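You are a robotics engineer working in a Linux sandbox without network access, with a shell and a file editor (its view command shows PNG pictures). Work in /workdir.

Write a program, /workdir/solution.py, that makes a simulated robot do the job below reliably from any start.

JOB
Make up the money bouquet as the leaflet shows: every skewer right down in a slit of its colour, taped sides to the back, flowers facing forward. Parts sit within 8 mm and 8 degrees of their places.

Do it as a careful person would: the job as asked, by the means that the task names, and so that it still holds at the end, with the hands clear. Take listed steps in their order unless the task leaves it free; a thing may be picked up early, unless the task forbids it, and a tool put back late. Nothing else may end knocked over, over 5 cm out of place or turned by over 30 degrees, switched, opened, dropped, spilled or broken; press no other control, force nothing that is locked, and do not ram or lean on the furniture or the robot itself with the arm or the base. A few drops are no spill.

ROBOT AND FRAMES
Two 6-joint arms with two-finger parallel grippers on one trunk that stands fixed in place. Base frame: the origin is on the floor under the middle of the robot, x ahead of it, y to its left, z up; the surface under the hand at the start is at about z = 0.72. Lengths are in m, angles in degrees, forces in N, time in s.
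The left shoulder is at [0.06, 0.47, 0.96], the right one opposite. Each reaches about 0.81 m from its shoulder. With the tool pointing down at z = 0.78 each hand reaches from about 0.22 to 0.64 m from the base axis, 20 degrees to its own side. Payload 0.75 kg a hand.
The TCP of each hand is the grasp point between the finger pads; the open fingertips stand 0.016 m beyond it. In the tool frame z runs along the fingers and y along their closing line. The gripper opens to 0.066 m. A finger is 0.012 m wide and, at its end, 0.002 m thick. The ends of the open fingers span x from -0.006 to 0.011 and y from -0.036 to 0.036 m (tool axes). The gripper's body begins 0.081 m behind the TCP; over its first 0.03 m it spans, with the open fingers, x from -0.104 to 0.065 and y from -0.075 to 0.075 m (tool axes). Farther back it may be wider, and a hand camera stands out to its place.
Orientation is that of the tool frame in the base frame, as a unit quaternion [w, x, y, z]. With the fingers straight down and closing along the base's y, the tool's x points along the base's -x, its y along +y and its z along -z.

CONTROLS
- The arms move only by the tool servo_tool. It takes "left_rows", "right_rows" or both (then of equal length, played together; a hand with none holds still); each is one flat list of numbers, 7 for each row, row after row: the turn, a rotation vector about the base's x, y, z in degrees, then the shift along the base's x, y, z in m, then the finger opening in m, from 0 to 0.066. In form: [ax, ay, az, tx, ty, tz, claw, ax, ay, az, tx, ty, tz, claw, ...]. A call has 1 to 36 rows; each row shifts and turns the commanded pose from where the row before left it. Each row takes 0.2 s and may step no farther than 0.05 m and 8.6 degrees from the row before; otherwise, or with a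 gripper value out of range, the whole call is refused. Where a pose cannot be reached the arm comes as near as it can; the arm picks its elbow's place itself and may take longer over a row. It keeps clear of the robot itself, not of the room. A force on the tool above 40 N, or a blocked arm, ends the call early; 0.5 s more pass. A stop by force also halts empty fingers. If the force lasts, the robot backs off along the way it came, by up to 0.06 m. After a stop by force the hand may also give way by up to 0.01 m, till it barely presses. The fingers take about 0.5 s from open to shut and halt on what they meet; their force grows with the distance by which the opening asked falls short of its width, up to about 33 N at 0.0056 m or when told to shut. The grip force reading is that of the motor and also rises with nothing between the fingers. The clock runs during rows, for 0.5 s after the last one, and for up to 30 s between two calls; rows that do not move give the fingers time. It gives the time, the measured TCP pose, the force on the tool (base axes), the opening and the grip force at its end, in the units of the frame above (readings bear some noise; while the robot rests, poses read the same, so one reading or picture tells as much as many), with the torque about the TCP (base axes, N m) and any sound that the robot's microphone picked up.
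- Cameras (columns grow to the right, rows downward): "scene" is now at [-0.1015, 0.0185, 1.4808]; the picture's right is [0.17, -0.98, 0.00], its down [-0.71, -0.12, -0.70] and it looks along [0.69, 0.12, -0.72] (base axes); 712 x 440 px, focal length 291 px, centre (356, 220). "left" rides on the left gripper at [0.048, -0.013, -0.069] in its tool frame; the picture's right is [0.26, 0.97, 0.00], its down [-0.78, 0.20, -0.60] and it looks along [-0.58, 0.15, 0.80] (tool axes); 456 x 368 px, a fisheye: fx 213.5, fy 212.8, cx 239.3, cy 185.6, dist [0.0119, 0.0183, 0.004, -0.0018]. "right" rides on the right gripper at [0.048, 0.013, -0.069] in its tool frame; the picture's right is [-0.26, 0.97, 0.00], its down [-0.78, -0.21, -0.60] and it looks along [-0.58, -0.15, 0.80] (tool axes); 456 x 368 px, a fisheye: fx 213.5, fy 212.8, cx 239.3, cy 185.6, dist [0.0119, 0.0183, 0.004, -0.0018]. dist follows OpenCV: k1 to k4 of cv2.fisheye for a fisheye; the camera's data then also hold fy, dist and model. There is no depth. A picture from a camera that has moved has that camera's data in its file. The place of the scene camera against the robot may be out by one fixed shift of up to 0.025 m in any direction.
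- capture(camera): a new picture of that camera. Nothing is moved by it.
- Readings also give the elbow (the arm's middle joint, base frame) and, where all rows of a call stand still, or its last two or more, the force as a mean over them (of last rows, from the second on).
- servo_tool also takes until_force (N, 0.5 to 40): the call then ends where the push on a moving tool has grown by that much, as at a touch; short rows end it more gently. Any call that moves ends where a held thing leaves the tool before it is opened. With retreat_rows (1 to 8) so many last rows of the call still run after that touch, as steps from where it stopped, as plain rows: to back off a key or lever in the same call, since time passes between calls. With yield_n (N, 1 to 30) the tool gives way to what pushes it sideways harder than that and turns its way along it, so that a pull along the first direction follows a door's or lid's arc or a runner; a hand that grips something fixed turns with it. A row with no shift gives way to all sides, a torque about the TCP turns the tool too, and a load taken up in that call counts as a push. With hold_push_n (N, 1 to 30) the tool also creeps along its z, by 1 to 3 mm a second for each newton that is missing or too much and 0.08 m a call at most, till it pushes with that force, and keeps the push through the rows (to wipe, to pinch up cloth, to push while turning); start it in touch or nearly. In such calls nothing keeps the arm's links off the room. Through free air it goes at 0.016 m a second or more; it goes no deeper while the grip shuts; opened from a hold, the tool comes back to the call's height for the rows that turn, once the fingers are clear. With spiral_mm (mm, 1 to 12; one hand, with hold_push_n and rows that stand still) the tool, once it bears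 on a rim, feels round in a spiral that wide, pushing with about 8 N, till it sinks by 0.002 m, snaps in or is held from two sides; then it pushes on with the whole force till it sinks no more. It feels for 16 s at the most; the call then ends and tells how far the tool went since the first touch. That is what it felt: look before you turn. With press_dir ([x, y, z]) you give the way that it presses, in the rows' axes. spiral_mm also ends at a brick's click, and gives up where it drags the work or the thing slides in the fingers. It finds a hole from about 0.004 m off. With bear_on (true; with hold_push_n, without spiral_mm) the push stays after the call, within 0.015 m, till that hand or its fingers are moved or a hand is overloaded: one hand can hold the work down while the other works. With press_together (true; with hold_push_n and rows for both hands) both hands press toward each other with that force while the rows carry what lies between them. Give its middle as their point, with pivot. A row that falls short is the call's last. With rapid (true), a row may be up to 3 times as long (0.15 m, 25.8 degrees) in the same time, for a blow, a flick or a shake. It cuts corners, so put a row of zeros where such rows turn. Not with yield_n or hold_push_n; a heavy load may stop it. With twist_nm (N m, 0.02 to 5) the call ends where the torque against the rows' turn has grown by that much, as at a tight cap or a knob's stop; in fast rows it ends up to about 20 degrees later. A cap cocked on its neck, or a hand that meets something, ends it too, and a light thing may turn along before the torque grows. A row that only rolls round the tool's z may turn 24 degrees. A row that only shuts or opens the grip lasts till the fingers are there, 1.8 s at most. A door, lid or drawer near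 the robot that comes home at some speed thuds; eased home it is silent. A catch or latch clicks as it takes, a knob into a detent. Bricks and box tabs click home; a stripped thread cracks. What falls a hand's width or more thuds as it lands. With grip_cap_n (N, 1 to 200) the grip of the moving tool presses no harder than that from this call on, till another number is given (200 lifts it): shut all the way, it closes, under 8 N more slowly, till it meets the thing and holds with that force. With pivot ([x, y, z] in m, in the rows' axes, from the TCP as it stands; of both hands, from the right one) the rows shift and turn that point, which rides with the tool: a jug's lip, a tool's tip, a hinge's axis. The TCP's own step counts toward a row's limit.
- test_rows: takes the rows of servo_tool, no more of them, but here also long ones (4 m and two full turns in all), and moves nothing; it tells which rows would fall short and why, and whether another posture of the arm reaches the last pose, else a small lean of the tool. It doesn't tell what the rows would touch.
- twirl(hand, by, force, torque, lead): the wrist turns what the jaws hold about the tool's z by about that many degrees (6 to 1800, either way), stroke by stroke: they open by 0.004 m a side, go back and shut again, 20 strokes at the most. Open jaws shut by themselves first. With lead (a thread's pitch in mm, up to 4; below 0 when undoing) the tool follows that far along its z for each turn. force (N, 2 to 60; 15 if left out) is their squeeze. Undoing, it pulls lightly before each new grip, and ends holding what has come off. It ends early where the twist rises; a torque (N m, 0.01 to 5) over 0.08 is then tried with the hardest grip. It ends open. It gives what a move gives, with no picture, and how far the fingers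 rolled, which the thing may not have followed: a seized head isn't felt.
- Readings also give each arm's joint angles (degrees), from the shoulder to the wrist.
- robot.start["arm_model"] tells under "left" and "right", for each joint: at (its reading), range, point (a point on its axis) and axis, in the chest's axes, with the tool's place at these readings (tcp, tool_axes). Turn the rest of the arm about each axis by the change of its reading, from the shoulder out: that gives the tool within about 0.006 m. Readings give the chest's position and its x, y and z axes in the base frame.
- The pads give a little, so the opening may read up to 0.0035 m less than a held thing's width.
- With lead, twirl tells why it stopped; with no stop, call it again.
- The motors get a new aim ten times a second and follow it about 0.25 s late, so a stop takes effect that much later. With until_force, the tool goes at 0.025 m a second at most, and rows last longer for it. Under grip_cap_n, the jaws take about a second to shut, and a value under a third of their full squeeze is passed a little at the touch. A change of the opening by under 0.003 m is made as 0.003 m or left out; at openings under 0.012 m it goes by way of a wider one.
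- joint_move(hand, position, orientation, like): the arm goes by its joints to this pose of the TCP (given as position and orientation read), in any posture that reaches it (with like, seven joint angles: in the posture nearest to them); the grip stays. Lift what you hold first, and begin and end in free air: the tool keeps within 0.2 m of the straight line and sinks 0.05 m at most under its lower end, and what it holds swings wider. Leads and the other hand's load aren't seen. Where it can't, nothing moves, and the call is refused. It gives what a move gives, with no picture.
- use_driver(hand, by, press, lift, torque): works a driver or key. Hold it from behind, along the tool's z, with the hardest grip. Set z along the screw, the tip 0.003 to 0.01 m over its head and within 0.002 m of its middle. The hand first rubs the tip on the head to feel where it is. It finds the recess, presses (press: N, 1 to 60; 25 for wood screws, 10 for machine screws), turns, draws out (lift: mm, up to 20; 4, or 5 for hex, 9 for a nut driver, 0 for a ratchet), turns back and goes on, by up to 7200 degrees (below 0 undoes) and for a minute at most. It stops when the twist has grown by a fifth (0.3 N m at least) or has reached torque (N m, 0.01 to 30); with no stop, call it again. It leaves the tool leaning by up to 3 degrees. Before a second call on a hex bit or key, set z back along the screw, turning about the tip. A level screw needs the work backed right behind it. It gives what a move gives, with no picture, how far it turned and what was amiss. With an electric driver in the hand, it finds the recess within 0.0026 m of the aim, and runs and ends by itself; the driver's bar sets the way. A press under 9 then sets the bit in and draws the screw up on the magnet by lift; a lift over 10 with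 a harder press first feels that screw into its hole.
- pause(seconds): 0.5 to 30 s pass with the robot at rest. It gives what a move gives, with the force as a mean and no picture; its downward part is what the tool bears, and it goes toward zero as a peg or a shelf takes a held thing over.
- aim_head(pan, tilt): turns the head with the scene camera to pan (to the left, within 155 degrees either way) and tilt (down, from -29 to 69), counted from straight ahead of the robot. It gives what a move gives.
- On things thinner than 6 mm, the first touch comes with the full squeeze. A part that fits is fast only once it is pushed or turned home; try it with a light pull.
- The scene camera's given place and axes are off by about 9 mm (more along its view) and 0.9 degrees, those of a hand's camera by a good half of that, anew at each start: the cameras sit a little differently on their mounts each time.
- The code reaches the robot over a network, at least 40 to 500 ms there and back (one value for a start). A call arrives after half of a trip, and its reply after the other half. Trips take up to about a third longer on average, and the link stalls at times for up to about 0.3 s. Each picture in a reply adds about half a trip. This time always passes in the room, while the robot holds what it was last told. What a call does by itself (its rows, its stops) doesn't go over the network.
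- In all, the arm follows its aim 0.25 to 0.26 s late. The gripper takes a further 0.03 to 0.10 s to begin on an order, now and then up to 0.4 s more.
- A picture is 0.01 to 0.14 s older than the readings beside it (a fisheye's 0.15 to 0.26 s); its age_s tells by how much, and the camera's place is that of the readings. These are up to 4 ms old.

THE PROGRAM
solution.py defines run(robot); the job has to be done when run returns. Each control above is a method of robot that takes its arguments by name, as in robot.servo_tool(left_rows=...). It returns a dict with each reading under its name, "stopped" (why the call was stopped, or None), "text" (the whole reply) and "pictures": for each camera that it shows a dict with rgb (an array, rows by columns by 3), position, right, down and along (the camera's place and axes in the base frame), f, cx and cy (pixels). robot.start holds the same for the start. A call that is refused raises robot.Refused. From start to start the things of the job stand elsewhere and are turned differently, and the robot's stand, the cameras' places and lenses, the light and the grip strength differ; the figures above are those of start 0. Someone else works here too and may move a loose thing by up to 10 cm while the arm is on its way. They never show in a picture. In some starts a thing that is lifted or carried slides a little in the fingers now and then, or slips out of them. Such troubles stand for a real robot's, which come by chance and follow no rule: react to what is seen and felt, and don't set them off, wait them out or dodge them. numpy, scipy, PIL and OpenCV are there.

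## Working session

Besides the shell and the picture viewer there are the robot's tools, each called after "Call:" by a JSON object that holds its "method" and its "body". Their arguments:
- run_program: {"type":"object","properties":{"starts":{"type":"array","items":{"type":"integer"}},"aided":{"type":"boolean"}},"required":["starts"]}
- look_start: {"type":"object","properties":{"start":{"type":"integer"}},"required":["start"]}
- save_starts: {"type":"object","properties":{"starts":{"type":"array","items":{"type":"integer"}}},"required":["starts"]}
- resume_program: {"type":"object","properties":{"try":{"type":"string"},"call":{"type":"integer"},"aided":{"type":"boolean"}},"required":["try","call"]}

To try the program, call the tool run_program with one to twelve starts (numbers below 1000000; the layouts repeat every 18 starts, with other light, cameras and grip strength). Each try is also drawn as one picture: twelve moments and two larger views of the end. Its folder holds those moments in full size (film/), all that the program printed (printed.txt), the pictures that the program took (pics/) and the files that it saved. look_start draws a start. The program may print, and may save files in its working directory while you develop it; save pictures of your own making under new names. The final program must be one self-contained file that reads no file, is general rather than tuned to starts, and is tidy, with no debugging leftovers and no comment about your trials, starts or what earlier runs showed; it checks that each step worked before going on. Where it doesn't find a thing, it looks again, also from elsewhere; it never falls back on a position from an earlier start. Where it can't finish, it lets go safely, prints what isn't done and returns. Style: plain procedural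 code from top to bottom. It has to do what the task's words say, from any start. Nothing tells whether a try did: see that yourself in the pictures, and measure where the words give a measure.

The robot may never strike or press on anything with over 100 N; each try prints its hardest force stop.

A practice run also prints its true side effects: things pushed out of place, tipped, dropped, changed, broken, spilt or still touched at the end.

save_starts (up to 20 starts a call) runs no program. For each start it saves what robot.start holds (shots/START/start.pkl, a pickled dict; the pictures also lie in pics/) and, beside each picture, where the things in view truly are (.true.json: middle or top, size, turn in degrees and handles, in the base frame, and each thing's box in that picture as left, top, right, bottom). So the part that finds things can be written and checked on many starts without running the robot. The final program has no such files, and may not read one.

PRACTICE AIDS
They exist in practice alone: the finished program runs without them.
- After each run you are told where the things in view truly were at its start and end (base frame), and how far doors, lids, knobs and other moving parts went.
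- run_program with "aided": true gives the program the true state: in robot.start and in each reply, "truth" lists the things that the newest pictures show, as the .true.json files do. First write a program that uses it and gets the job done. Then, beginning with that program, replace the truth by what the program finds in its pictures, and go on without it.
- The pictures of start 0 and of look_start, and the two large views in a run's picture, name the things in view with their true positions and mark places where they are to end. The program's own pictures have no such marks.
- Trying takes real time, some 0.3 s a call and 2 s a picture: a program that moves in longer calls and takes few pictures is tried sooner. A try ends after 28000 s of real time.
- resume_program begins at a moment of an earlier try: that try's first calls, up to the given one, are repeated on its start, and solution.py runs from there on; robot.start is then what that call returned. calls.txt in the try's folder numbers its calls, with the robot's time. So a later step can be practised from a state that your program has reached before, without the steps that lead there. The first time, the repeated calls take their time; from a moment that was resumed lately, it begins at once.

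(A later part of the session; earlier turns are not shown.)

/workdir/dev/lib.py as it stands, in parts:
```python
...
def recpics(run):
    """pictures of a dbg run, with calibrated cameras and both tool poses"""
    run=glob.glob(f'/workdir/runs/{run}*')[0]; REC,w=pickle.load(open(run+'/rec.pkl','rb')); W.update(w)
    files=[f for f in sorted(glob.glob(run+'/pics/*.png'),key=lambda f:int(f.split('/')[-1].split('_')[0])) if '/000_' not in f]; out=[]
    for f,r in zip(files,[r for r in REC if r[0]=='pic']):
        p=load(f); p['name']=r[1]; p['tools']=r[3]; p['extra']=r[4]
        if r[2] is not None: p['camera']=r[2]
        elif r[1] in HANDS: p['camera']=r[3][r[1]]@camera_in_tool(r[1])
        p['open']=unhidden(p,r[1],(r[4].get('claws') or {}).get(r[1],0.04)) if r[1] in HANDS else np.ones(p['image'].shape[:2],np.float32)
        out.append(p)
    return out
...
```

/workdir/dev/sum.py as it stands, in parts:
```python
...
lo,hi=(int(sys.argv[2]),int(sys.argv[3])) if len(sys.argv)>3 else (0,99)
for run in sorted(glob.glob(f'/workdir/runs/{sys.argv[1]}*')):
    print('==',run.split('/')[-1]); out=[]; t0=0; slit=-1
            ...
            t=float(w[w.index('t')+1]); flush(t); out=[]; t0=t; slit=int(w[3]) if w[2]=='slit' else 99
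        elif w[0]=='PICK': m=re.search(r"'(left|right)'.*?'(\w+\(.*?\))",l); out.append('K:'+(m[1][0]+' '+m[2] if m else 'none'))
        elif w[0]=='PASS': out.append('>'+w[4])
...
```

Call:
{"method": "run_program", "body": {"starts": [0,1,2,3,4,5,6,7,8,9,10,11], "aided": true}}

```text
start 0: the program ran to its end; ended at 3650 s after 1793 calls; force stops 0; side effects: none; picture: runs/031_start0/film.png
truly, at the start (base frame, m): banknote on a skewer middle [0.342, 0.255, 0.849], turned -90.0 degrees; banknote on a skewer middle [0.402, 0.3, 0.849], turned -90.0 degrees; banknote on a skewer middle [0.462, 0.255, 0.849], turned -90.0 degrees; banknote on a skewer middle [0.522, 0.3, 0.849], turned -90.0 degrees; banknote on a skewer middle [0.582, 0.255, 0.849], turned -90.0 degrees; yellow wafers on a skewer middle [0.577, -0.205, 0.82], turned -90.0 degrees; green crackers on a skewer middle [0.538, -0.28, 0.809], turned -90.0 degrees; purple sweet on a skewer middle [0.497, -0.205, 0.818], turned -90.0 degrees; blue greeting on a skewer middle [0.464, -0.28, 0.792], turned -90.0 degrees; black owl on a skewer middle [0.424, -0.205, 0.798], turned -90.0 degrees; red silk daisy middle [0.286, -0.156, 0.728], turned 157.0 degrees; orange silk daisy middle [0.34, -0.103, 0.728], turned -139.0 degrees; wrapped foot with marked slits middle [0.535, 0.02, 0.868], turned -90.0 degrees; pink thank-you topper middle [0.426, 0.456, 0.78], turned -90.0 degrees; purple sweet carton middle [0.32, 0.46, 0.755], turned -90.0 degrees; purple sweet carton middle [0.32, 0.53, 0.755], turned -90.0 degrees
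truly, at the end (base frame, m): banknote on a skewer middle [0.542, 0.019, 0.885], turned -90.0 degrees; banknote on a skewer middle [0.534, 0.067, 0.881], turned -87.0 degrees; banknote on a skewer middle [0.534, -0.025, 0.881], turned -93.0 degrees; banknote on a skewer middle [0.525, 0.109, 0.872], turned -83.0 degrees; banknote on a skewer middle [0.525, -0.068, 0.872], turned -97.0 degrees; yellow wafers on a skewer middle [0.481, 0.019, 0.859], turned -90.0 degrees; green crackers on a skewer middle [0.48, 0.077, 0.843], turned -90.0 degrees; purple sweet on a skewer middle [0.481, -0.038, 0.852], turned -90.0 degrees; blue greeting on a skewer middle [0.453, 0.037, 0.828], turned -92.0 degrees; black owl on a skewer middle [0.452, -0.006, 0.833], turned -85.0 degrees; red silk daisy middle [0.453, 0.076, 0.816], turned -101.0 degrees; orange silk daisy middle [0.453, -0.035, 0.815], turned -78.0 degrees; pink thank-you topper middle [0.426, 0.456, 0.78], turned -90.0 degrees; purple sweet carton middle [0.32, 0.46, 0.755], turned -90.0 degrees; purple sweet carton middle [0.32, 0.53, 0.755], turned -90.0 degrees; purple sweet carton middle [0.32, 0.6, 0.755], turned -90.0 degrees

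start 1: the program ran to its end; ended at 3146 s after 1679 calls; force stops 4, the hardest at 45 N; side effects: none; picture: runs/031_start1/film.png
truly, at the start (base frame, m): banknote on a skewer middle [0.392, 0.155, 0.849], turned -90.0 degrees; banknote on a skewer middle [0.452, 0.2, 0.849], turned -90.0 degrees; banknote on a skewer middle [0.512, 0.155, 0.849], turned -90.0 degrees; banknote on a skewer middle [0.572, 0.2, 0.849], turned -90.0 degrees; banknote on a skewer middle [0.632, 0.155, 0.849], turned -90.0 degrees; yellow wafers on a skewer middle [0.627, -0.305, 0.82], turned -90.0 degrees; green crackers on a skewer middle [0.588, -0.38, 0.809], turned -90.0 degrees; purple sweet on a skewer middle [0.547, -0.305, 0.818], turned -90.0 degrees; blue greeting on a skewer middle [0.514, -0.38, 0.792], turned -90.0 degrees; black owl on a skewer middle [0.474, -0.305, 0.798], turned -90.0 degrees; red silk daisy middle [0.425, -0.176, 0.728], turned -11.0 degrees; orange silk daisy middle [0.353, -0.079, 0.728], turned -118.0 degrees; purple sweet carton middle [0.37, 0.36, 0.755], turned -90.0 degrees; pink thank-you topper middle [0.476, 0.356, 0.78], turned -90.0 degrees; wrapped foot with marked slits middle [0.585, -0.08, 0.868], turned -90.0 degrees
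truly, at the end (base frame, m): banknote on a skewer middle [0.592, -0.079, 0.885], turned -90.0 degrees; banknote on a skewer middle [0.584, -0.033, 0.882], turned -87.0 degrees; banknote on a skewer middle [0.584, -0.125, 0.882], turned -93.0 degrees; banknote on a skewer middle [0.575, 0.009, 0.872], turned -83.0 degrees; banknote on a skewer middle [0.575, -0.168, 0.872], turned -97.0 degrees; yellow wafers on a skewer middle [0.533, -0.081, 0.859], turned -90.0 degrees; green crackers on a skewer middle [0.532, -0.023, 0.843], turned -90.0 degrees; purple sweet on a skewer middle [0.532, -0.138, 0.852], turned -90.0 degrees; blue greeting on a skewer middle [0.505, -0.063, 0.828], turned -92.0 degrees; black owl on a skewer middle [0.504, -0.106, 0.833], turned -86.0 degrees; red silk daisy middle [0.505, -0.024, 0.816], turned -101.0 degrees; orange silk daisy middle [0.505, -0.135, 0.815], turned -78.0 degrees; purple sweet carton middle [0.37, 0.43, 0.755], turned -90.0 degrees; purple sweet carton middle [0.37, 0.5, 0.755], turned -90.0 degrees; pink thank-you topper middle [0.476, 0.356, 0.78], turned -90.0 degrees; purple sweet carton middle [0.37, 0.36, 0.755], turned -90.0 degrees

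start 2: the program ran to its end; ended at 2983 s after 1369 calls; force stops 2, the hardest at 53 N; side effects: none; picture: runs/031_start2/film.png
truly, at the start (base frame, m): banknote on a skewer middle [0.292, 0.255, 0.849], turned -90.0 degrees; banknote on a skewer middle [0.352, 0.3, 0.849], turned -90.0 degrees; banknote on a skewer middle [0.412, 0.255, 0.849], turned -90.0 degrees; banknote on a skewer middle [0.472, 0.3, 0.849], turned -90.0 degrees; banknote on a skewer middle [0.532, 0.255, 0.849], turned -90.0 degrees; yellow wafers on a skewer middle [0.527, -0.205, 0.82], turned -90.0 degrees; green crackers on a skewer middle [0.488, -0.28, 0.809], turned -90.0 degrees; purple sweet on a skewer middle [0.447, -0.205, 0.818], turned -90.0 degrees; blue greeting on a skewer middle [0.414, -0.28, 0.792], turned -90.0 degrees; black owl on a skewer middle [0.374, -0.205, 0.798], turned -90.0 degrees; red silk daisy middle [0.256, -0.14, 0.728], turned 117.0 degrees; orange silk daisy middle [0.306, 0.007, 0.728], turned -112.0 degrees; wrapped foot with marked slits middle [0.485, 0.02, 0.868], turned -90.0 degrees; pink thank-you topper middle [0.376, 0.456, 0.78], turned -90.0 degrees; purple sweet carton middle [0.27, 0.46, 0.755], turned -90.0 degrees; bouquet leaflet middle [0.736, 0.02, 1.069], turned -90.0 degrees
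truly, at the end (base frame, m): banknote on a skewer middle [0.492, 0.021, 0.885], turned -90.0 degrees; banknote on a skewer middle [0.484, 0.066, 0.881], turned -87.0 degrees; banknote on a skewer middle [0.484, -0.026, 0.881], turned -94.0 degrees; banknote on a skewer middle [0.475, 0.108, 0.872], turned -83.0 degrees; banknote on a skewer middle [0.474, -0.068, 0.872], turned -97.0 degrees; yellow wafers on a skewer middle [0.431, 0.019, 0.859], turned -90.0 degrees; green crackers on a skewer middle [0.43, 0.077, 0.843], turned -90.0 degrees; purple sweet on a skewer middle [0.431, -0.038, 0.852], turned -91.0 degrees; blue greeting on a skewer middle [0.403, 0.037, 0.828], turned -92.0 degrees; black owl on a skewer middle [0.401, -0.007, 0.833], turned -86.0 degrees; red silk daisy middle [0.403, 0.075, 0.816], turned -102.0 degrees; orange silk daisy middle [0.403, -0.035, 0.815], turned -78.0 degrees; pink thank-you topper middle [0.376, 0.456, 0.78], turned -90.0 degrees; purple sweet carton middle [0.27, 0.46, 0.755], turned -90.0 degrees; purple sweet carton middle [0.27, 0.53, 0.755], turned -90.0 degrees; purple sweet carton middle [0.27, 0.6, 0.755], turned -90.0 degrees

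start 3: the program ran to its end; ended at 3661 s after 1834 calls; force stops 6, the hardest at 48 N; side effects: mb cloud is still touched; picture: runs/031_start3/film.png
truly, at the start (base frame, m): banknote on a skewer middle [0.342, 0.105, 0.849], turned -90.0 degrees; banknote on a skewer middle [0.402, 0.15, 0.849], turned -90.0 degrees; banknote on a skewer middle [0.462, 0.105, 0.849], turned -90.0 degrees; banknote on a skewer middle [0.522, 0.15, 0.849], turned -90.0 degrees; banknote on a skewer middle [0.582, 0.105, 0.849], turned -90.0 degrees; yellow wafers on a skewer middle [0.578, -0.355, 0.82], turned -90.0 degrees; green crackers on a skewer middle [0.538, -0.43, 0.809], turned -90.0 degrees; purple sweet on a skewer middle [0.498, -0.355, 0.818], turned -90.0 degrees; blue greeting on a skewer middle [0.464, -0.43, 0.792], turned -90.0 degrees; black owl on a skewer middle [0.424, -0.355, 0.798], turned -90.0 degrees; red silk daisy middle [0.346, -0.274, 0.728], turned 32.0 degrees; orange silk daisy middle [0.337, -0.086, 0.728], turned -164.0 degrees; wrapped foot with marked slits middle [0.536, -0.13, 0.868], turned -90.0 degrees; pink thank-you topper middle [0.426, 0.306, 0.78], turned -90.0 degrees; purple sweet carton middle [0.32, 0.31, 0.755], turned -90.0 degrees; purple sweet carton middle [0.32, 0.38, 0.755], turned -90.0 degrees
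truly, at the end (base frame, m): banknote on a skewer middle [0.566, -0.129, 0.88], turned -90.0 degrees; banknote on a skewer middle [0.557, -0.084, 0.878], turned -83.0 degrees; banknote on a skewer middle [0.558, -0.176, 0.878], turned -97.0 degrees; banknote on a skewer middle [0.546, -0.041, 0.871], turned -76.0 degrees; banknote on a skewer middle [0.546, -0.218, 0.871], turned -104.0 degrees; yellow wafers on a skewer middle [0.504, -0.13, 0.867], turned -90.0 degrees; green crackers on a skewer middle [0.5, -0.073, 0.852], turned -84.0 degrees; purple sweet on a skewer middle [0.502, -0.188, 0.861], turned -95.0 degrees; blue greeting on a skewer middle [0.45, -0.112, 0.873], turned -91.0 degrees; black owl on a skewer middle [0.363, -0.093, 0.725], turned 163.0 degrees; red silk daisy middle [0.346, -0.274, 0.728], turned 32.0 degrees; orange silk daisy middle [0.338, -0.088, 0.724], turned -164.0 degrees; wrapped foot with marked slits middle [0.558, -0.129, 0.864], turned -90.0 degrees; pink thank-you topper middle [0.426, 0.306, 0.78], turned -90.0 degrees; purple sweet carton middle [0.32, 0.31, 0.755], turned -90.0 degrees; small round tier middle [0.57, 0.335, 0.762], turned -90.0 degrees

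start 4: the program ran to its end; ended at 5175 s after 2374 calls; force stops 1, the hardest at 40 N; side effects: none; picture: runs/031_start4/film.png
truly, at the start (base frame, m): banknote on a skewer middle [0.292, 0.205, 0.849], turned -90.0 degrees; banknote on a skewer middle [0.352, 0.25, 0.849], turned -90.0 degrees; banknote on a skewer middle [0.412, 0.205, 0.849], turned -90.0 degrees; banknote on a skewer middle [0.472, 0.25, 0.849], turned -90.0 degrees; banknote on a skewer middle [0.532, 0.205, 0.849], turned -90.0 degrees; yellow wafers on a skewer middle [0.527, -0.255, 0.82], turned -90.0 degrees; green crackers on a skewer middle [0.488, -0.33, 0.809], turned -90.0 degrees; purple sweet on a skewer middle [0.447, -0.255, 0.818], turned -90.0 degrees; blue greeting on a skewer middle [0.414, -0.33, 0.792], turned -90.0 degrees; black owl on a skewer middle [0.374, -0.255, 0.798], turned -90.0 degrees; red silk daisy middle [0.321, -0.336, 0.762], turned 121.0 degrees; orange silk daisy middle [0.305, -0.007, 0.728], turned -176.0 degrees; wrapped foot with marked slits middle [0.485, -0.03, 0.868], turned -90.0 degrees; pink thank-you topper middle [0.376, 0.406, 0.78], turned -90.0 degrees; purple sweet carton middle [0.27, 0.41, 0.755], turned -90.0 degrees; bouquet leaflet middle [0.741, -0.028, 1.069], turned -90.0 degrees
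truly, at the end (base frame, m): banknote on a skewer middle [0.513, -0.032, 0.88], turned -90.0 degrees; banknote on a skewer middle [0.504, 0.016, 0.878], turned -83.0 degrees; banknote on a skewer middle [0.504, -0.076, 0.878], turned -97.0 degrees; banknote on a skewer middle [0.493, 0.058, 0.871], turned -76.0 degrees; banknote on a skewer middle [0.493, -0.119, 0.871], turned -104.0 degrees; yellow wafers on a skewer middle [0.45, -0.03, 0.867], turned -90.0 degrees; green crackers on a skewer middle [0.446, 0.027, 0.852], turned -84.0 degrees; purple sweet on a skewer middle [0.448, -0.089, 0.861], turned -95.0 degrees; blue greeting on a skewer middle [0.414, -0.014, 0.844], turned -90.0 degrees; black owl on a skewer middle [0.413, -0.057, 0.849], turned -89.0 degrees; red silk daisy middle [0.321, -0.336, 0.762], turned 121.0 degrees; orange silk daisy middle [0.305, -0.007, 0.728], turned -176.0 degrees; wrapped foot with marked slits middle [0.503, -0.03, 0.865], turned -90.0 degrees; pink thank-you topper middle [0.376, 0.406, 0.78], turned -90.0 degrees; purple sweet carton middle [0.27, 0.48, 0.755], turned -90.0 degrees; purple sweet carton middle [0.27, 0.41, 0.755], turned -90.0 degrees

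start 5: the program ran to its end; ended at 4761 s after 2489 calls; force stops 1, the hardest at 79 N; side effects: mb red is still touched; picture: runs/031_start5/film.png
truly, at the start (base frame, m): banknote on a skewer middle [0.342, 0.255, 0.849], turned -90.0 degrees; banknote on a skewer middle [0.402, 0.3, 0.849], turned -90.0 degrees; banknote on a skewer middle [0.462, 0.255, 0.849], turned -90.0 degrees; banknote on a skewer middle [0.522, 0.3, 0.849], turned -90.0 degrees; banknote on a skewer middle [0.582, 0.255, 0.849], turned -90.0 degrees; yellow wafers on a skewer middle [0.577, -0.205, 0.82], turned -90.0 degrees; green crackers on a skewer middle [0.538, -0.28, 0.809], turned -90.0 degrees; purple sweet on a skewer middle [0.497, -0.205, 0.818], turned -90.0 degrees; blue greeting on a skewer middle [0.464, -0.28, 0.792], turned -90.0 degrees; black owl on a skewer middle [0.424, -0.205, 0.798], turned -90.0 degrees; red silk daisy middle [0.262, -0.122, 0.728], turned 16.0 degrees; orange silk daisy middle [0.338, -0.092, 0.728], turned -144.0 degrees; wrapped foot with marked slits middle [0.535, 0.02, 0.868], turned -90.0 degrees
truly, at the end (base frame, m): banknote on a skewer middle [0.565, 0.02, 0.88], turned -91.0 degrees; banknote on a skewer middle [0.557, 0.065, 0.878], turned -84.0 degrees; banknote on a skewer middle [0.555, -0.027, 0.878], turned -98.0 degrees; banknote on a skewer middle [0.546, 0.107, 0.871], turned -77.0 degrees; banknote on a skewer middle [0.544, -0.069, 0.871], turned -105.0 degrees; yellow wafers on a skewer middle [0.502, 0.021, 0.867], turned -91.0 degrees; green crackers on a skewer middle [0.498, 0.077, 0.852], turned -85.0 degrees; purple sweet on a skewer middle [0.499, -0.039, 0.861], turned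 -96.0 degrees; blue greeting on a skewer middle [0.47, 0.043, 0.863], turned -91.0 degrees; black owl on a skewer middle [0.48, 0.017, 0.82], turned -5.0 degrees; red silk daisy middle [0.416, 0.108, 0.864], turned -100.0 degrees; orange silk daisy middle [0.338, -0.092, 0.728], turned -144.0 degrees; wrapped foot with marked slits middle [0.555, 0.019, 0.865], turned -91.0 degrees; pink thank-you topper middle [0.426, 0.456, 0.78], turned -90.0 degrees; purple sweet carton middle [0.32, 0.46, 0.755], turned -90.0 degrees; bouquet leaflet middle [0.786, 0.02, 1.069], turned -90.0 degrees

start 6: the program ran to its end; ended at 2868 s after 1437 calls; force stops 1, the hardest at 40 N; side effects: none; picture: runs/031_start6/film.png
truly, at the start (base frame, m): banknote on a skewer middle [0.342, 0.155, 0.849], turned -90.0 degrees; banknote on a skewer middle [0.402, 0.2, 0.849], turned -90.0 degrees; banknote on a skewer middle [0.462, 0.155, 0.849], turned -90.0 degrees; banknote on a skewer middle [0.522, 0.2, 0.849], turned -90.0 degrees; banknote on a skewer middle [0.582, 0.155, 0.849], turned -90.0 degrees; yellow wafers on a skewer middle [0.577, -0.305, 0.82], turned -90.0 degrees; green crackers on a skewer middle [0.538, -0.38, 0.809], turned -90.0 degrees; purple sweet on a skewer middle [0.497, -0.305, 0.818], turned -90.0 degrees; blue greeting on a skewer middle [0.464, -0.38, 0.792], turned -90.0 degrees; black owl on a skewer middle [0.424, -0.305, 0.798], turned -90.0 degrees; orange silk daisy middle [0.336, -0.019, 0.728], turned 38.0 degrees; yellow wafer carton middle [0.33, 0.725, 0.764], turned -90.0 degrees; green cracker carton middle [0.41, 0.725, 0.764], turned -90.0 degrees; purple sweet carton middle [0.32, 0.57, 0.755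], turned -90.0 degrees; green cracker carton middle [0.41, 0.808, 0.764], turned -90.0 degrees; purple sweet carton middle [0.32, 0.5, 0.755], turned -90.0 degrees
truly, at the end (base frame, m): banknote on a skewer middle [0.542, -0.081, 0.885], turned -90.0 degrees; banknote on a skewer middle [0.534, -0.033, 0.881], turned -87.0 degrees; banknote on a skewer middle [0.534, -0.125, 0.881], turned -93.0 degrees; banknote on a skewer middle [0.525, 0.009, 0.872], turned -83.0 degrees; banknote on a skewer middle [0.525, -0.168, 0.872], turned -97.0 degrees; yellow wafers on a skewer middle [0.481, -0.081, 0.859], turned -90.0 degrees; green crackers on a skewer middle [0.482, -0.023, 0.843], turned -90.0 degrees; purple sweet on a skewer middle [0.482, -0.138, 0.852], turned -90.0 degrees; blue greeting on a skewer middle [0.453, -0.063, 0.828], turned -92.0 degrees; black owl on a skewer middle [0.452, -0.106, 0.833], turned -85.0 degrees; red silk daisy middle [0.582, -0.269, 0.728], turned 87.0 degrees; orange silk daisy middle [0.453, -0.135, 0.815], turned -78.0 degrees; pink thank-you topper middle [0.426, 0.356, 0.78], turned -90.0 degrees; purple sweet carton middle [0.32, 0.43, 0.755], turned -90.0 degrees; purple sweet carton middle [0.32, 0.5, 0.755], turned -90.0 degrees; purple sweet carton middle [0.32, 0.36, 0.755], turned -90.0 degrees

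start 7: the program ran to its end; ended at 3821 s after 1858 calls; force stops 2, the hardest at 42 N; side effects: mb foot tipped; mb foot on the floor; mb note1 on the floor; mb note2 on the floor; mb note3 on the floor; mb note4 on the floor; picture: runs/031_start7/film.png
truly, at the start (base frame, m): banknote on a skewer middle [0.392, 0.205, 0.849], turned -90.0 degrees; banknote on a skewer middle [0.452, 0.25, 0.849], turned -90.0 degrees; banknote on a skewer middle [0.512, 0.205, 0.849], turned -90.0 degrees; banknote on a skewer middle [0.572, 0.25, 0.849], turned -90.0 degrees; banknote on a skewer middle [0.632, 0.205, 0.849], turned -90.0 degrees; yellow wafers on a skewer middle [0.627, -0.255, 0.82], turned -90.0 degrees; green crackers on a skewer middle [0.588, -0.33, 0.809], turned -90.0 degrees; purple sweet on a skewer middle [0.547, -0.255, 0.818], turned -90.0 degrees; blue greeting on a skewer middle [0.514, -0.33, 0.792], turned -90.0 degrees; black owl on a skewer middle [0.474, -0.255, 0.798], turned -90.0 degrees; red silk daisy middle [0.443, 0.011, 0.728], turned -178.0 degrees; orange silk daisy middle [0.695, -0.213, 0.728], turned -29.0 degrees; yellow wafer carton middle [0.38, 0.775, 0.764], turned -90.0 degrees; green cracker carton middle [0.46, 0.775, 0.764], turned -90.0 degrees; green cracker carton middle [0.46, 0.858, 0.764], turned -90.0 degrees; purple sweet carton middle [0.37, 0.62, 0.755], turned -90.0 degrees
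truly, at the end (base frame, m): banknote on a skewer middle [0.058, 0.289, 0.032], turned -167.0 degrees; yellow wafers on a skewer middle [0.447, -0.055, 0.739], turned -113.0 degrees; green crackers on a skewer middle [-0.093, 0.159, 0.051], turned -79.0 degrees; purple sweet on a skewer middle [0.532, -0.167, 0.722], turned -77.0 degrees; blue greeting on a skewer middle [0.608, 0.131, 0.722], turned -132.0 degrees; orange silk daisy middle [0.695, -0.213, 0.728], turned -29.0 degrees; purple sweet carton middle [0.37, 0.48, 0.755], turned -90.0 degrees; purple sweet carton middle [0.37, 0.41, 0.755], turned -90.0 degrees; pink thank-you topper middle [0.476, 0.406, 0.78], turned -90.0 degrees; purple sweet carton middle [0.37, 0.55, 0.755], turned -90.0 degrees; purple sweet carton middle [0.37, 0.62, 0.755], turned -90.0 degrees; round lid with gold knob middle [0.475, 0.53, 0.738], turned -90.0 degrees

start 8: the program ran to its end; ended at 2469 s after 1239 calls; force stops 0; side effects: none; picture: runs/031_start8/film.png
truly, at the start (base frame, m): banknote on a skewer middle [0.292, 0.305, 0.849], turned -90.0 degrees; banknote on a skewer middle [0.352, 0.35, 0.849], turned -90.0 degrees; banknote on a skewer middle [0.412, 0.305, 0.849], turned -90.0 degrees; banknote on a skewer middle [0.472, 0.35, 0.849], turned -90.0 degrees; banknote on a skewer middle [0.532, 0.305, 0.849], turned -90.0 degrees; yellow wafers on a skewer middle [0.527, -0.155, 0.82], turned -90.0 degrees; green crackers on a skewer middle [0.488, -0.23, 0.809], turned -90.0 degrees; purple sweet on a skewer middle [0.447, -0.155, 0.818], turned -90.0 degrees; blue greeting on a skewer middle [0.414, -0.23, 0.792], turned -90.0 degrees; black owl on a skewer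 middle [0.374, -0.155, 0.798], turned -90.0 degrees; red silk daisy middle [0.298, -0.048, 0.725], turned -130.0 degrees; orange silk daisy middle [0.305, -0.054, 0.728], turned 109.0 degrees; wrapped foot with marked slits middle [0.485, 0.07, 0.868], turned -90.0 degrees; pink thank-you topper middle [0.376, 0.506, 0.78], turned -90.0 degrees
truly, at the end (base frame, m): banknote on a skewer middle [0.492, 0.069, 0.885], turned -90.0 degrees; banknote on a skewer middle [0.484, 0.116, 0.881], turned -87.0 degrees; banknote on a skewer middle [0.484, 0.024, 0.881], turned -94.0 degrees; banknote on a skewer middle [0.475, 0.159, 0.872], turned -83.0 degrees; banknote on a skewer middle [0.474, -0.018, 0.872], turned -97.0 degrees; yellow wafers on a skewer middle [0.431, 0.069, 0.859], turned -90.0 degrees; green crackers on a skewer middle [0.43, 0.127, 0.843], turned -90.0 degrees; purple sweet on a skewer middle [0.43, 0.012, 0.852], turned -91.0 degrees; blue greeting on a skewer middle [0.403, 0.087, 0.828], turned -92.0 degrees; black owl on a skewer middle [0.401, 0.043, 0.833], turned -86.0 degrees; red silk daisy middle [0.403, 0.125, 0.816], turned -102.0 degrees; orange silk daisy middle [0.403, 0.015, 0.815], turned -78.0 degrees; pink thank-you topper middle [0.376, 0.506, 0.78], turned -90.0 degrees; purple sweet carton middle [0.27, 0.51, 0.755], turned -90.0 degrees; purple sweet carton middle [0.27, 0.58, 0.755], turned -90.0 degrees; purple sweet carton middle [0.27, 0.65, 0.755], turned -90.0 degrees

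start 9: the program ran to its end; ended at 2362 s after 1162 calls; force stops 0; side effects: none; picture: runs/031_start9/film.png
truly, at the start (base frame, m): banknote on a skewer middle [0.292, 0.305, 0.849], turned -90.0 degrees; banknote on a skewer middle [0.352, 0.35, 0.849], turned -90.0 degrees; banknote on a skewer middle [0.412, 0.305, 0.849], turned -90.0 degrees; banknote on a skewer middle [0.472, 0.35, 0.849], turned -90.0 degrees; banknote on a skewer middle [0.532, 0.305, 0.849], turned -90.0 degrees; yellow wafers on a skewer middle [0.527, -0.155, 0.82], turned -90.0 degrees; green crackers on a skewer middle [0.488, -0.23, 0.809], turned -90.0 degrees; purple sweet on a skewer middle [0.448, -0.155, 0.818], turned -90.0 degrees; blue greeting on a skewer middle [0.414, -0.23, 0.792], turned -90.0 degrees; black owl on a skewer middle [0.374, -0.155, 0.798], turned -90.0 degrees; red silk daisy middle [0.387, -0.243, 0.762], turned 176.0 degrees; orange silk daisy middle [0.292, 0.122, 0.728], turned 168.0 degrees; wrapped foot with marked slits middle [0.485, 0.07, 0.868], turned -90.0 degrees; bouquet leaflet middle [0.736, 0.07, 1.069], turned -90.0 degrees; pink thank-you topper middle [0.375, 0.506, 0.78], turned -90.0 degrees
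truly, at the end (base frame, m): banknote on a skewer middle [0.492, 0.072, 0.885], turned -90.0 degrees; banknote on a skewer middle [0.484, 0.117, 0.881], turned -87.0 degrees; banknote on a skewer middle [0.484, 0.025, 0.881], turned -93.0 degrees; banknote on a skewer middle [0.475, 0.159, 0.872], turned -83.0 degrees; banknote on a skewer middle [0.475, -0.018, 0.872], turned -97.0 degrees; yellow wafers on a skewer middle [0.431, 0.07, 0.859], turned -90.0 degrees; green crackers on a skewer middle [0.431, 0.127, 0.843], turned -90.0 degrees; purple sweet on a skewer middle [0.431, 0.012, 0.852], turned -90.0 degrees; blue greeting on a skewer middle [0.403, 0.087, 0.828], turned -92.0 degrees; black owl on a skewer middle [0.402, 0.044, 0.833], turned -85.0 degrees; red silk daisy middle [0.403, 0.126, 0.816], turned -101.0 degrees; orange silk daisy middle [0.403, 0.015, 0.815], turned -78.0 degrees; pink thank-you topper middle [0.375, 0.506, 0.78], turned -90.0 degrees; purple sweet carton middle [0.27, 0.51, 0.755], turned -90.0 degrees; purple sweet carton middle [0.27, 0.58, 0.755], turned -90.0 degrees; purple sweet carton middle [0.27, 0.65, 0.755], turned -90.0 degrees

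start 10: the program ran to its end; ended at 4248 s after 2036 calls; force stops 4, the hardest at 45 N; side effects: mb owl on the floor; mb red is still touched; picture: runs/031_start10/film.png
truly, at the start (base frame, m): banknote on a skewer middle [0.342, 0.155, 0.849], turned -90.0 degrees; banknote on a skewer middle [0.402, 0.2, 0.849], turned -90.0 degrees; banknote on a skewer middle [0.462, 0.155, 0.849], turned -90.0 degrees; banknote on a skewer middle [0.522, 0.2, 0.849], turned -90.0 degrees; banknote on a skewer middle [0.582, 0.155, 0.849], turned -90.0 degrees; yellow wafers on a skewer middle [0.577, -0.305, 0.82], turned -90.0 degrees; green crackers on a skewer middle [0.538, -0.38, 0.809], turned -90.0 degrees; purple sweet on a skewer middle [0.497, -0.305, 0.818], turned -90.0 degrees; blue greeting on a skewer middle [0.464, -0.38, 0.792], turned -90.0 degrees; black owl on a skewer middle [0.424, -0.305, 0.798], turned -90.0 degrees; red silk daisy middle [0.29, -0.244, 0.728], turned -30.0 degrees; orange silk daisy middle [0.378, 0.027, 0.728], turned -179.0 degrees; wrapped foot with marked slits middle [0.535, -0.08, 0.868], turned -90.0 degrees; pink thank-you topper middle [0.426, 0.356, 0.78], turned -90.0 degrees; purple sweet carton middle [0.32, 0.36, 0.755], turned -90.0 degrees; bouquet leaflet middle [0.786, -0.08, 1.069], turned -90.0 degrees
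truly, at the end (base frame, m): banknote on a skewer middle [0.566, -0.079, 0.88], turned -90.0 degrees; banknote on a skewer middle [0.557, -0.035, 0.878], turned -83.0 degrees; banknote on a skewer middle [0.557, -0.127, 0.878], turned -97.0 degrees; banknote on a skewer middle [0.546, 0.008, 0.871], turned -76.0 degrees; banknote on a skewer middle [0.546, -0.169, 0.871], turned -104.0 degrees; yellow wafers on a skewer middle [0.503, -0.08, 0.867], turned -90.0 degrees; green crackers on a skewer middle [0.499, -0.024, 0.852], turned -84.0 degrees; purple sweet on a skewer middle [0.501, -0.139, 0.861], turned -95.0 degrees; blue greeting on a skewer middle [0.458, -0.135, 0.835], turned -34.0 degrees; black owl on a skewer middle [0.586, -0.902, 0.002], turned 72.0 degrees; red silk daisy middle [0.44, 0.003, 0.843], turned -89.0 degrees; orange silk daisy middle [0.378, 0.027, 0.728], turned -179.0 degrees; wrapped foot with marked slits middle [0.556, -0.08, 0.865], turned -90.0 degrees; pink thank-you topper middle [0.426, 0.356, 0.78], turned -90.0 degrees; purple sweet carton middle [0.32, 0.36, 0.755], turned -90.0 degrees; bouquet leaflet middle [0.789, -0.08, 1.069], turned -90.0 degrees

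start 11: the program ran to its end; ended at 3778 s after 1971 calls; force stops 0; side effects: none; picture: runs/031_start11/film.png
truly, at the start (base frame, m): banknote on a skewer middle [0.392, 0.155, 0.849], turned -90.0 degrees; banknote on a skewer middle [0.452, 0.2, 0.849], turned -90.0 degrees; banknote on a skewer middle [0.512, 0.155, 0.849], turned -90.0 degrees; banknote on a skewer middle [0.572, 0.2, 0.849], turned -90.0 degrees; banknote on a skewer middle [0.632, 0.155, 0.849], turned -90.0 degrees; yellow wafers on a skewer middle [0.627, -0.305, 0.82], turned -90.0 degrees; green crackers on a skewer middle [0.588, -0.38, 0.809], turned -90.0 degrees; purple sweet on a skewer middle [0.547, -0.305, 0.818], turned -90.0 degrees; blue greeting on a skewer middle [0.514, -0.38, 0.792], turned -90.0 degrees; black owl on a skewer middle [0.474, -0.305, 0.798], turned -90.0 degrees; red silk daisy middle [0.358, -0.244, 0.728], turned -169.0 degrees; orange silk daisy middle [0.39, -0.082, 0.728], turned 145.0 degrees; yellow wafer carton middle [0.38, 0.725, 0.764], turned -90.0 degrees; green cracker carton middle [0.46, 0.725, 0.764], turned -90.0 degrees; purple sweet carton middle [0.37, 0.57, 0.755], turned -90.0 degrees; green cracker carton middle [0.46, 0.808, 0.764], turned -90.0 degrees
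truly, at the end (base frame, m): banknote on a skewer middle [0.592, -0.081, 0.885], turned -90.0 degrees; banknote on a skewer middle [0.584, -0.033, 0.881], turned -87.0 degrees; banknote on a skewer middle [0.584, -0.125, 0.881], turned -93.0 degrees; banknote on a skewer middle [0.575, 0.009, 0.872], turned -83.0 degrees; banknote on a skewer middle [0.575, -0.168, 0.872], turned -97.0 degrees; yellow wafers on a skewer middle [0.531, -0.081, 0.859], turned -90.0 degrees; green crackers on a skewer middle [0.531, -0.023, 0.843], turned -90.0 degrees; purple sweet on a skewer middle [0.531, -0.138, 0.852], turned -90.0 degrees; blue greeting on a skewer middle [0.503, -0.063, 0.828], turned -92.0 degrees; black owl on a skewer middle [0.502, -0.106, 0.833], turned -85.0 degrees; red silk daisy middle [0.505, -0.023, 0.817], turned -91.0 degrees; orange silk daisy middle [0.503, -0.135, 0.815], turned -78.0 degrees; purple sweet carton middle [0.37, 0.43, 0.755], turned -90.0 degrees; purple sweet carton middle [0.37, 0.5, 0.755], turned -90.0 degrees; pink thank-you topper middle [0.476, 0.356, 0.78], turned -90.0 degrees; purple sweet carton middle [0.37, 0.36, 0.755], turned -90.0 degrees
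```

```bash
cd /workdir; python3 dev/sum.py 031_start0 0 99 260; for s in 1 2 3 4; do python3 dev/sum.py 031_start$s/ 0 99 260; done
```

```text
== 031_start0
-1 (434s) settle+*2
0 (154s) K:l front(s72,p40,u) PUTl E+ M+ D33.4/32.6
1 (118s) K:l front(s54,p30,u) PUTl REFUSED E+ M+ D33.0/32.8
2 (160s) K:l face(s226,a75,f) >front(s54,p25,u) PUTr E+ M+ D32.3/33.4
3 (469s) K:l front(s49,p35,u) PUTl E-*2 E+ M- E- E+ M- E- E+ M- ![the slit is out of reach] >face(s151,a165,f) >front(s49,p35,u) PUTl REFUSED E+ M+ D32.6/33.0
4 (209s) K:l face(s226,a150,f) >front(s49,p35,u) PUTr E- E+ M+ D32.5/33.0
5 (214s) K:r face(s156,a75,u) >front(s70,p15,u) PUTl E- E+ M+ D33.6/32.5
6 (227s) K:r face(s134,a30,f) >front(s63,p25,u) PUTl E+ M+ D31.8/33.0
7 (164s) K:r face(s152,a45,u) >front(s70,p15,u) PUTl E+ M+ D32.8/33.2
8 (928s) K:r face(s125,a90,f) PUTr E+ M- E+ M- E+ M- E+ M- E+ M- E+ M- E- E+ M- ![r does not find its slit] PUTr E+ M- E+ M- E-*2 DNone/96.2*5 ![ is not seen in its slit] settle+ K:l tips(s15,p-0,u) >face(s125,a90,f) PUTr E+ M+(15) D33.5/33.8
9 (126s) K:r front(s57,p35,u) PUTr E+ M+ D32.9/33.5
10 (219s) K:r edge(s18,p-180,u) >face(s100,a120,f) PUTl E- E+ M+(20) D34.1/33.9
11 (226s) K:l edge(s58,p160,u) >face(s100,a60,f) PUTr E+ M+(18) D34.4/34.0 ![! the bouquet is made up]
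== calls.txt
== calls.txt
== calls.txt
== calls.txtTraceback (most recent call last):
  File "/workdir/dev/sum.py", line 14, in <module>
    for l in open(run+'/log.txt'):
             ~~~~^^^^^^^^^^^^^^^^
NotADirectoryError: [Errno 20] Not a directory: '/workdir/runs/031_start1/calls.txt/log.txt'
Traceback (most recent call last):
  File "/workdir/dev/sum.py", line 14, in <module>
    for l in open(run+'/log.txt'):
             ~~~~^^^^^^^^^^^^^^^^
NotADirectoryError: [Errno 20] Not a directory: '/workdir/runs/031_start2/calls.txt/log.txt'
Traceback (most recent call last):
  File "/workdir/dev/sum.py", line 14, in <module>
    for l in open(run+'/log.txt'):
             ~~~~^^^^^^^^^^^^^^^^
NotADirectoryError: [Errno 20] Not a directory: '/workdir/runs/031_start3/calls.txt/log.txt'
Traceback (most recent call last):
  File "/workdir/dev/sum.py", line 14, in <module>
    for l in open(run+'/log.txt'):
             ~~~~^^^^^^^^^^^^^^^^
NotADirectoryError: [Errno 20] Not a directory: '/workdir/runs/031_start4/calls.txt/log.txt'
```

```bash
cd /workdir; mkdir -p bak/031 && cp -r src bak/031/; sed -i "s#for run in sorted(glob.glob(f'/workdir/runs/{sys.argv\[1\]}\*')):#for run in sorted(glob.glob(f'/workdir/runs/{sys.argv[1]}') or glob.glob(f'/workdir/runs/{sys.argv[1]}*'),key=lambda r:int(r.split('start')[-1])):#" dev/sum.py; sed -i "s#run=glob.glob(f'/workdir/runs/{run}\*')\[0\]#run=(glob.glob(f'/workdir/runs/{run}') or glob.glob(f'/workdir/runs/{run}*'))[0]#" dev/lib.py; sed -i "s#out.append('K:'+(m\[1\]\[0\]+' '+m\[2\] if m else 'none'))#out.append('K:'+(m[1][0]+m[2] if m else 'none'))#" dev/sum.py; for s in 1 2 3 4 5; do python3 dev/sum.py 031_start$s 0 99 300 | sed 's/front//g; s/PUT/P/g'; done
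```

```text
== 031_start1
-1 (401s) settle+*2
0 (187s) K:lface(s226,a75,u) >(s72,p20,u) Pr E- E+ M+ D31.6/32.6
1 (276s) K:lface(s226,a150,f) >(s54,p25,u) Pr E-*4 E+ M+ D32.5/33.4
2 (140s) K:lface(s226,a105,f) >(s54,p25,u) Pr E+ M+ D32.6/33.6
3 (112s) K:l(s49,p40,u) Pl E+ M+ D32.4/33.2
4 (155s) K:lface(s226,a165,u) >(s54,p30,u) Pr E+ M+ D32.9/32.8
5 (216s) K:rface(s156,a60,u) >edge(s18,p-120,u) >(s58,p30,u) Pr E+ M+ D34.0/32.5
6 (152s) K:rface(s134,a30,u) >(s58,p30,u) Pl E+ M+ D32.1/33.3
7 (203s) K:rface(s152,a60,u) >edge(s18,p-120,u) >(s63,p25,u) Pr E+ M+ D32.8/33.3
8 (790s) K:rface(s125,a90,f) Pr E+ M- STOP45 ![the hand met something] Pr STOP41 ![the hand met something] Pr STOP41 ![the hand met something] Pr STOP40 ![the hand met something] Pr x*3 fihT ![has moved in the fingers] Pr x fihT ![has moved in the fingers] Pr x ![the slit is out of reach] >edge
9 (131s) K:r(s57,p35,u) Pr REFUSED E+ M+ DNone/34.1 D31.9/34.1
10 (175s) K:redge(s58,p160,u) >face(s100,a120,f) Pl E+ M+(19) DNone/33.5*3 D35.0/33.5
11 (209s) K:ledge(s58,p160,u) >face(s100,a60,f) Pr E+ M+(19) DNone/34.5 D35.0/34.5 ![! the bouquet is made up]
== 031_start2
-1 (436s) settle+*2
0 (190s) K:rface(s226,a15,u) >(s72,p20,u) REFUSED Pl E+ M+ D33.6/32.9
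1 (123s) K:l(s54,p35,u) Pl REFUSED E+ M+ D33.1/32.8
2 (160s) K:l(s54,p35,u) Pl E+ M+ D32.5/32.9
3 (194s) K:l(s49,p35,u) Pl E- E+ M+ D26.6/27.7 PRESSl D32.4/33.3
4 (168s) K:lface(s226,a150,f) >(s49,p35,u) Pr E+ M+ D32.7/33.0
5 (173s) K:rface(s156,a60,u) >(s70,p15,u) Pl E+ M+ D33.3/32.5
6 (605s) K:rface(s134,a30,f) STOPleft ![ipped out of the fingers] K:rface(s134,a30,u) ![ingers closed on nothing] K:rface(s134,a60,u) ![ingers closed on nothing] x ![it is not where it was] x ![it is not where it was] STOP53 STOP43 x ![it is not where it was] settle- settle+ x ![it is not where it was] K:rfa
7 (191s) K:rface(s152,a30,f) >(s68,p20,u) Pl E+ M+ D32.9/32.9
8 (155s) K:rface(s125,a90,u) Pr E+ M+(15) DNone/34.1 D32.8/34.1
9 (135s) K:r(s57,p35,u) Pr E+ M+ D34.5/33.2
10 (243s) K:redge(s38,p-180,f) STOP:None ["row 2 ![the hand met something] K:redge(s58,p-180,u) >face(s100,a120,f) Pl E+ M+(19) D34.4/33.1
11 (208s) K:ledge(s68,p-180,u) >face(s100,a60,f) Pr E+ M+(22) D34.1/34.0 ![done: the slits in green]
== 031_start3
-1 (402s) settle+*2
0 (221s) K:r(s72,p40,u) ![out of reach] Pr STOPleft ![ipped out of the fingers] K:lface(s226,a75,u) >(s72,p20,u) Pr E+ M+ D32.6/33.1
1 (169s) K:lface(s226,a150,f) >(s54,p25,u) Pr E+ M+ D32.6/33.5
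2 (189s) K:lface(s226,a105,f) >(s54,p25,u) Pr E+ M+ D32.5/33.6
3 (104s) K:l(s49,p40,u) Pl E+ M+ D32.4/33.3
4 (188s) K:lface(s226,a150,f) >(s54,p30,u) Pr E-*2 E+ M+ D32.9/33.6
5 (254s) K:rface(s156,a60,u) >edge(s18,p-120,u) >(s58,p30,u) REFUSED Pr E+ M+ DNone/32.5 D33.8/32.5
6 (164s) K:rface(s134,a30,u) >(s58,p30,u) Pl E+ M+ D32.0/33.0
7 (212s) K:rface(s152,a60,u) >edge(s18,p-120,u) >(s63,p25,u) Pr E+ M+ D32.9/33.2
8 (985s) K:rface(s125,a90,f) Pr E+ M- STOP48 ![the hand met something] Pr STOP46 ![the hand met something] Pr STOP42 ![the hand met something] Pr E-*2 E+ x M-(6) x fihT ![has moved in the fingers] >edge(s18,p-20,u) STOPleft ![ipped out of the fingers] settle+ K:ltips(s15,p-40,u) >face(s125,a90,u) P
9 (773s) K:r(s57,p35,u) Pr x*2 fihT ![has moved in the fingers] >edge(s22,p-160,u) >(s60,p30,u) Pr x*3 fihF fihT ![has moved in the fingers] >edge(s22,p-160,u) >(s60,p30,u) ![ingers closed on nothing] >(s60,p30,u) ![ingers closed on nothing] >(s60,p30,u) ![ingers closed on nothin
== 031_start4
-1 (438s) settle+*2
0 (155s) K:lface(s226,a60,u) >(s72,p20,u) REFUSED Pr E+ M+ D33.0/32.9
1 (137s) K:l(s54,p35,u) Pl E+ M+ D32.4/33.1
2 (153s) K:lface(s226,a75,f) >(s54,p25,u) Pr E+ M+ D32.4/33.4
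3 (644s) K:l(s49,p40,u) STOPleft ![ipped out of the fingers] K:ledge(s42,p40,f) ![ingers closed on nothing] K:lface(s226,a165,u) >face(s151,a-0,u) >(s49,p35,u) Pl E-*6 E+ M- E- ![r does not find its slit] >face(s151,a165,f) >(s49,p40,u) Pl E- E+ M+ D31.2/32.0
4 (172s) K:lface(s226,a150,f) >(s49,p35,u) Pr E- E+ M+ D32.4/32.9
5 (227s) K:rface(s156,a60,u) ![the hand met something] K:rface(s156,a60,f) >(s70,p15,u) Pl E+ M+ D34.5/32.5
6 (180s) K:rface(s134,a30,f) >(s63,p25,u) Pl E+ M+ D32.8/33.0
7 (305s) K:rface(s152,a60,u) >edge(s18,p-120,u) >(s63,p25,u) Pr E- E+ M+ D32.3/33.3
8 (1654s) K:rface(s125,a90,f) Pr E-*3 E+ M- E+ M- E+ x M-(-4) DNone/0.9*5 ![ is not seen in its slit] STOP40 STOP:stopped in row ![wl is nowhere to be seen]*5 x ![it is not where it was] ![wl is nowhere to be seen] FAILED
9 (1109s) K:r(s57,p35,u) Pr REFUSED x D18.9/21.8 PRESSl DNone/21.8*5 ![ is not seen in its slit] x ![it is not where it was] ![ng is nowhere to be seen] x ![it is not where it was] x ![it is not where it was] ![ng is nowhere to be seen]*2 time
== 031_start5
-1 (387s) settle+*2
0 (130s) K:l(s67,p40,u) Pl REFUSED E+ M+ D33.6/32.9
1 (103s) K:l(s54,p30,u) Pl E+ M+ D32.4/33.4
2 (128s) K:lface(s226,a75,f) >(s49,p25,u) Pr E+ M+ D32.9/33.1
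3 (438s) K:l(s49,p35,u) Pl E-*4 E+ M- E+ M- E- ![the slit is out of reach] >face(s151,a-0,u) >(s49,p35,u) Pl E-*2 E+ M+ D30.8/31.4
4 (202s) K:lface(s226,a150,f) >(s49,p35,u) Pr E-*4 E+ M+ D32.9/33.0
5 (157s) K:rface(s156,a60,u) >(s70,p15,u) Pl E+ M+ D34.0/32.5
6 (158s) K:rface(s134,a30,f) >(s63,p25,u) Pl E+ M+ D33.9/33.0
7 (164s) K:rface(s152,a45,u) >(s70,p15,u) Pl E+ M+ D35.7/33.3
8 (1618s) K:rface(s125,a90,f) Pr E+ M- E+ M- E+ M-(-7) E-*5 ![r does not find its slit] Pr E+ x M-(27) DNone/44.6*5 ![ is not seen in its slit] ![wl is nowhere to be seen]*6 FAILED
9 (1167s) K:r(s57,p35,u) Pr E+ M- x*2 fihT ![has moved in the fingers] Pr STOPleft ![ipped out of the fingers] settle+ K:rtips(s15,p-30,u) >(s57,p35,u) Pl STOPleft ![ipped out of the fingers] STOP79 ![ng is nowhere to be seen] x ![it is not where it was] x ![it is not where it was] ![ng is now
10 (107s) K:rtips(s31,p-180,u) >face(s100,a120,f) Pl time
```

```bash
cd /workdir; for s in 6 7 8 9 10 11; do python3 dev/sum.py 031_start$s 0 99 300 | sed 's/front//g; s/PUT/P/g' | grep -v -E '^[0-9]+ \(([0-9][0-9]|1[0-9][0-9]|2[0-2][0-9])s\) [^!]*$'; done; grep -h REFUSED runs/031*/log.txt | cut -c1-150 | sed 's/[0-9.]\+/N/g' | sort | uniq -c
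```

```text
== 031_start6
-1 (428s) settle+*2
4 (411s) K:lface(s226,a150,f) >(s49,p35,u) Pr E-*4 E+ ![out of reach] >face(s151,a-0,u) >(s49,p35,u) Pr E+ M+ D33.1/33.1
9 (124s) K:r(s57,p35,u) STOP40 Pr REFUSED*3 ![ee way for the right arm] Pr E+ M+ D32.9/33.5
10 (216s) K:rrim(back,k45,p-16,f) >face(s100,a60,u) STOPleft ![ipped out of the fingers] settle+ K:none ![ is no way to pick it up] K:none ![ is no way to pick it up] K:none ![ is no way to pick it up] K:none ![ is no way to pick it up] K:none ![ is no way to pick it up] K:none ![ is no way to pick it up] K:n
11 (240s) K:ledge(s48,p-180,u) >face(s100,a75,u) Pr E+ M+(15) D28.3/25.2 PRESSr DNone/34.1*2 D35.0/34.1 ![t done: the slits in red]
== 031_start7
-1 (434s) settle+ settle- settle+
8 (765s) K:rface(s125,a90,f) Pr E+ M- E- STOP42 ![the hand met something] Pr STOP40 ![the hand met something] Pr STOP:stopped in row ![the hand met something] Pr x ![out of reach] Pr REFUSED x ![out of reach] Pr x*2 fihF fihT ![has moved in the fingers] Pr ![the slit is out of reach] >edge(s18,
9 (289s) K:r(s57,p35,u) Pr REFUSED*2 E+ M+ DNone/150.4*5 ![ is not seen in its slit] settle+ K:none ![ is no way to pick it up] K:none ![ is no way to pick it up] K:none ![ is no way to pick it up] K:none ![ is no way to pick it up] K:none ![ is no way to pick it up] K:none ![ is no way to pick it up]
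10 (1063s) K:lrim(back,k45,p16,f) >edge(s18,p-60,u) >face(s100,a120,f) ![ee way for the right arm] >face(s100,a120,f) Pl STOP:stopped in row E- x*2 fihF x fihF ![is no longer in the hand] REFUSED*3 ![sy is nowhere to be seen] STOPleft ![sy is nowhere to be seen] settle-*5 ![sy is nowhere to be seen] time
== 031_start8
-1 (375s) settle+*2
0 (239s) K:lface(s189,a45,u) >edge(s22,p-140,u) >(s74,p30,u) Pl E- E+ M+ D32.4/32.9
11 (235s) x ![it is not where it was] settle+ K:ledge(s18,p-180,u) >face(s100,a75,u) Pr E+ M+(19) D35.9/34.1 ![! the bouquet is made up]
== 031_start9
-1 (405s) settle+*2
11 (179s) K:ledge(s18,p-160,f) >face(s100,a75,u) Pr E+ M+(18) D33.2/34.1 ![! the bouquet is made up]
== 031_start10
-1 (378s) settle- settle+*2
2 (177s) K:lface(s226,a90,u) >(s54,p25,u) REFUSED*3 ![ree way for the left arm] >(s54,p25,u) Pr E+ M+ D33.1/33.0
5 (232s) K:rface(s156,a60,u) >edge(s18,p-120,u) >(s58,p30,u) Pr E+ M+ D34.1/32.5
8 (811s) K:rface(s125,a90,f) Pr E+ M- STOP43 ![the hand met something] Pr STOP45 ![the hand met something] Pr STOP:stopped in row ![the hand met something] Pr STOP:stopped in row ![the hand met something] Pr STOP40 ![the hand met something] Pr STOP44 ![the hand met something] Pr ![the slit is o
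9 (1565s) K:r(s57,p35,u) Pr x*2 fihT ![has moved in the fingers] >face(s112,a105,f) >edge(s22,p-160,u) >(s57,p35,u) Pl x*2 fihT ![has moved in the fingers] >face(s112,a90,u) >edge(s22,p-160,u) >(s60,p30,u) Pr E- x*2 fihT ![has moved in the fingers] >edge(s22,p-160,u) >(s60,p30,u) REF
== 031_start11
-1 (378s) settle+*2
0 (242s) K:lface(s226,a75,u) >(s72,p20,u) Pr REFUSED E-*4 E+ M+ D33.1/32.6
1 (288s) K:lface(s226,a135,f) >(s54,p25,u) Pr E-*4 D32.7/33.0
4 (265s) K:lface(s226,a165,u) >(s54,p30,u) Pr E-*2 E+ M- E- E+ M- E+ M+ D32.7/33.4
5 (245s) K:rface(s156,a60,u) >edge(s18,p-120,u) >(s58,p30,u) Pr E+ M- E+ M+ D33.6/32.5
10 (1108s) K:redge(s58,p-160,f) >face(s100,a120,f) Pl x STOPleft ![ipped out of the fingers] settle+ K:rrim(face,k-45,p-48,u) STOPleft ![ipped out of the fingers] settle+ K:rrim(face,k-30,p-48,u) STOPleft ![ipped out of the fingers] settle+ K:rrim(face,k-30,p-48,u) ![ingers closed on nothing] x ![it is not w
11 (290s) K:redge(s68,p-180,u) >edge(s18,p-60,u) >face(s100,a75,u) Pr E+ M+(15) DNone/25.6 D27.2/25.6 PRESSr DNone/33.9 D35.0/33.9 ![t done: the slits in red]
     37 REFUSED joint_move it found no way there; nothing moved
```

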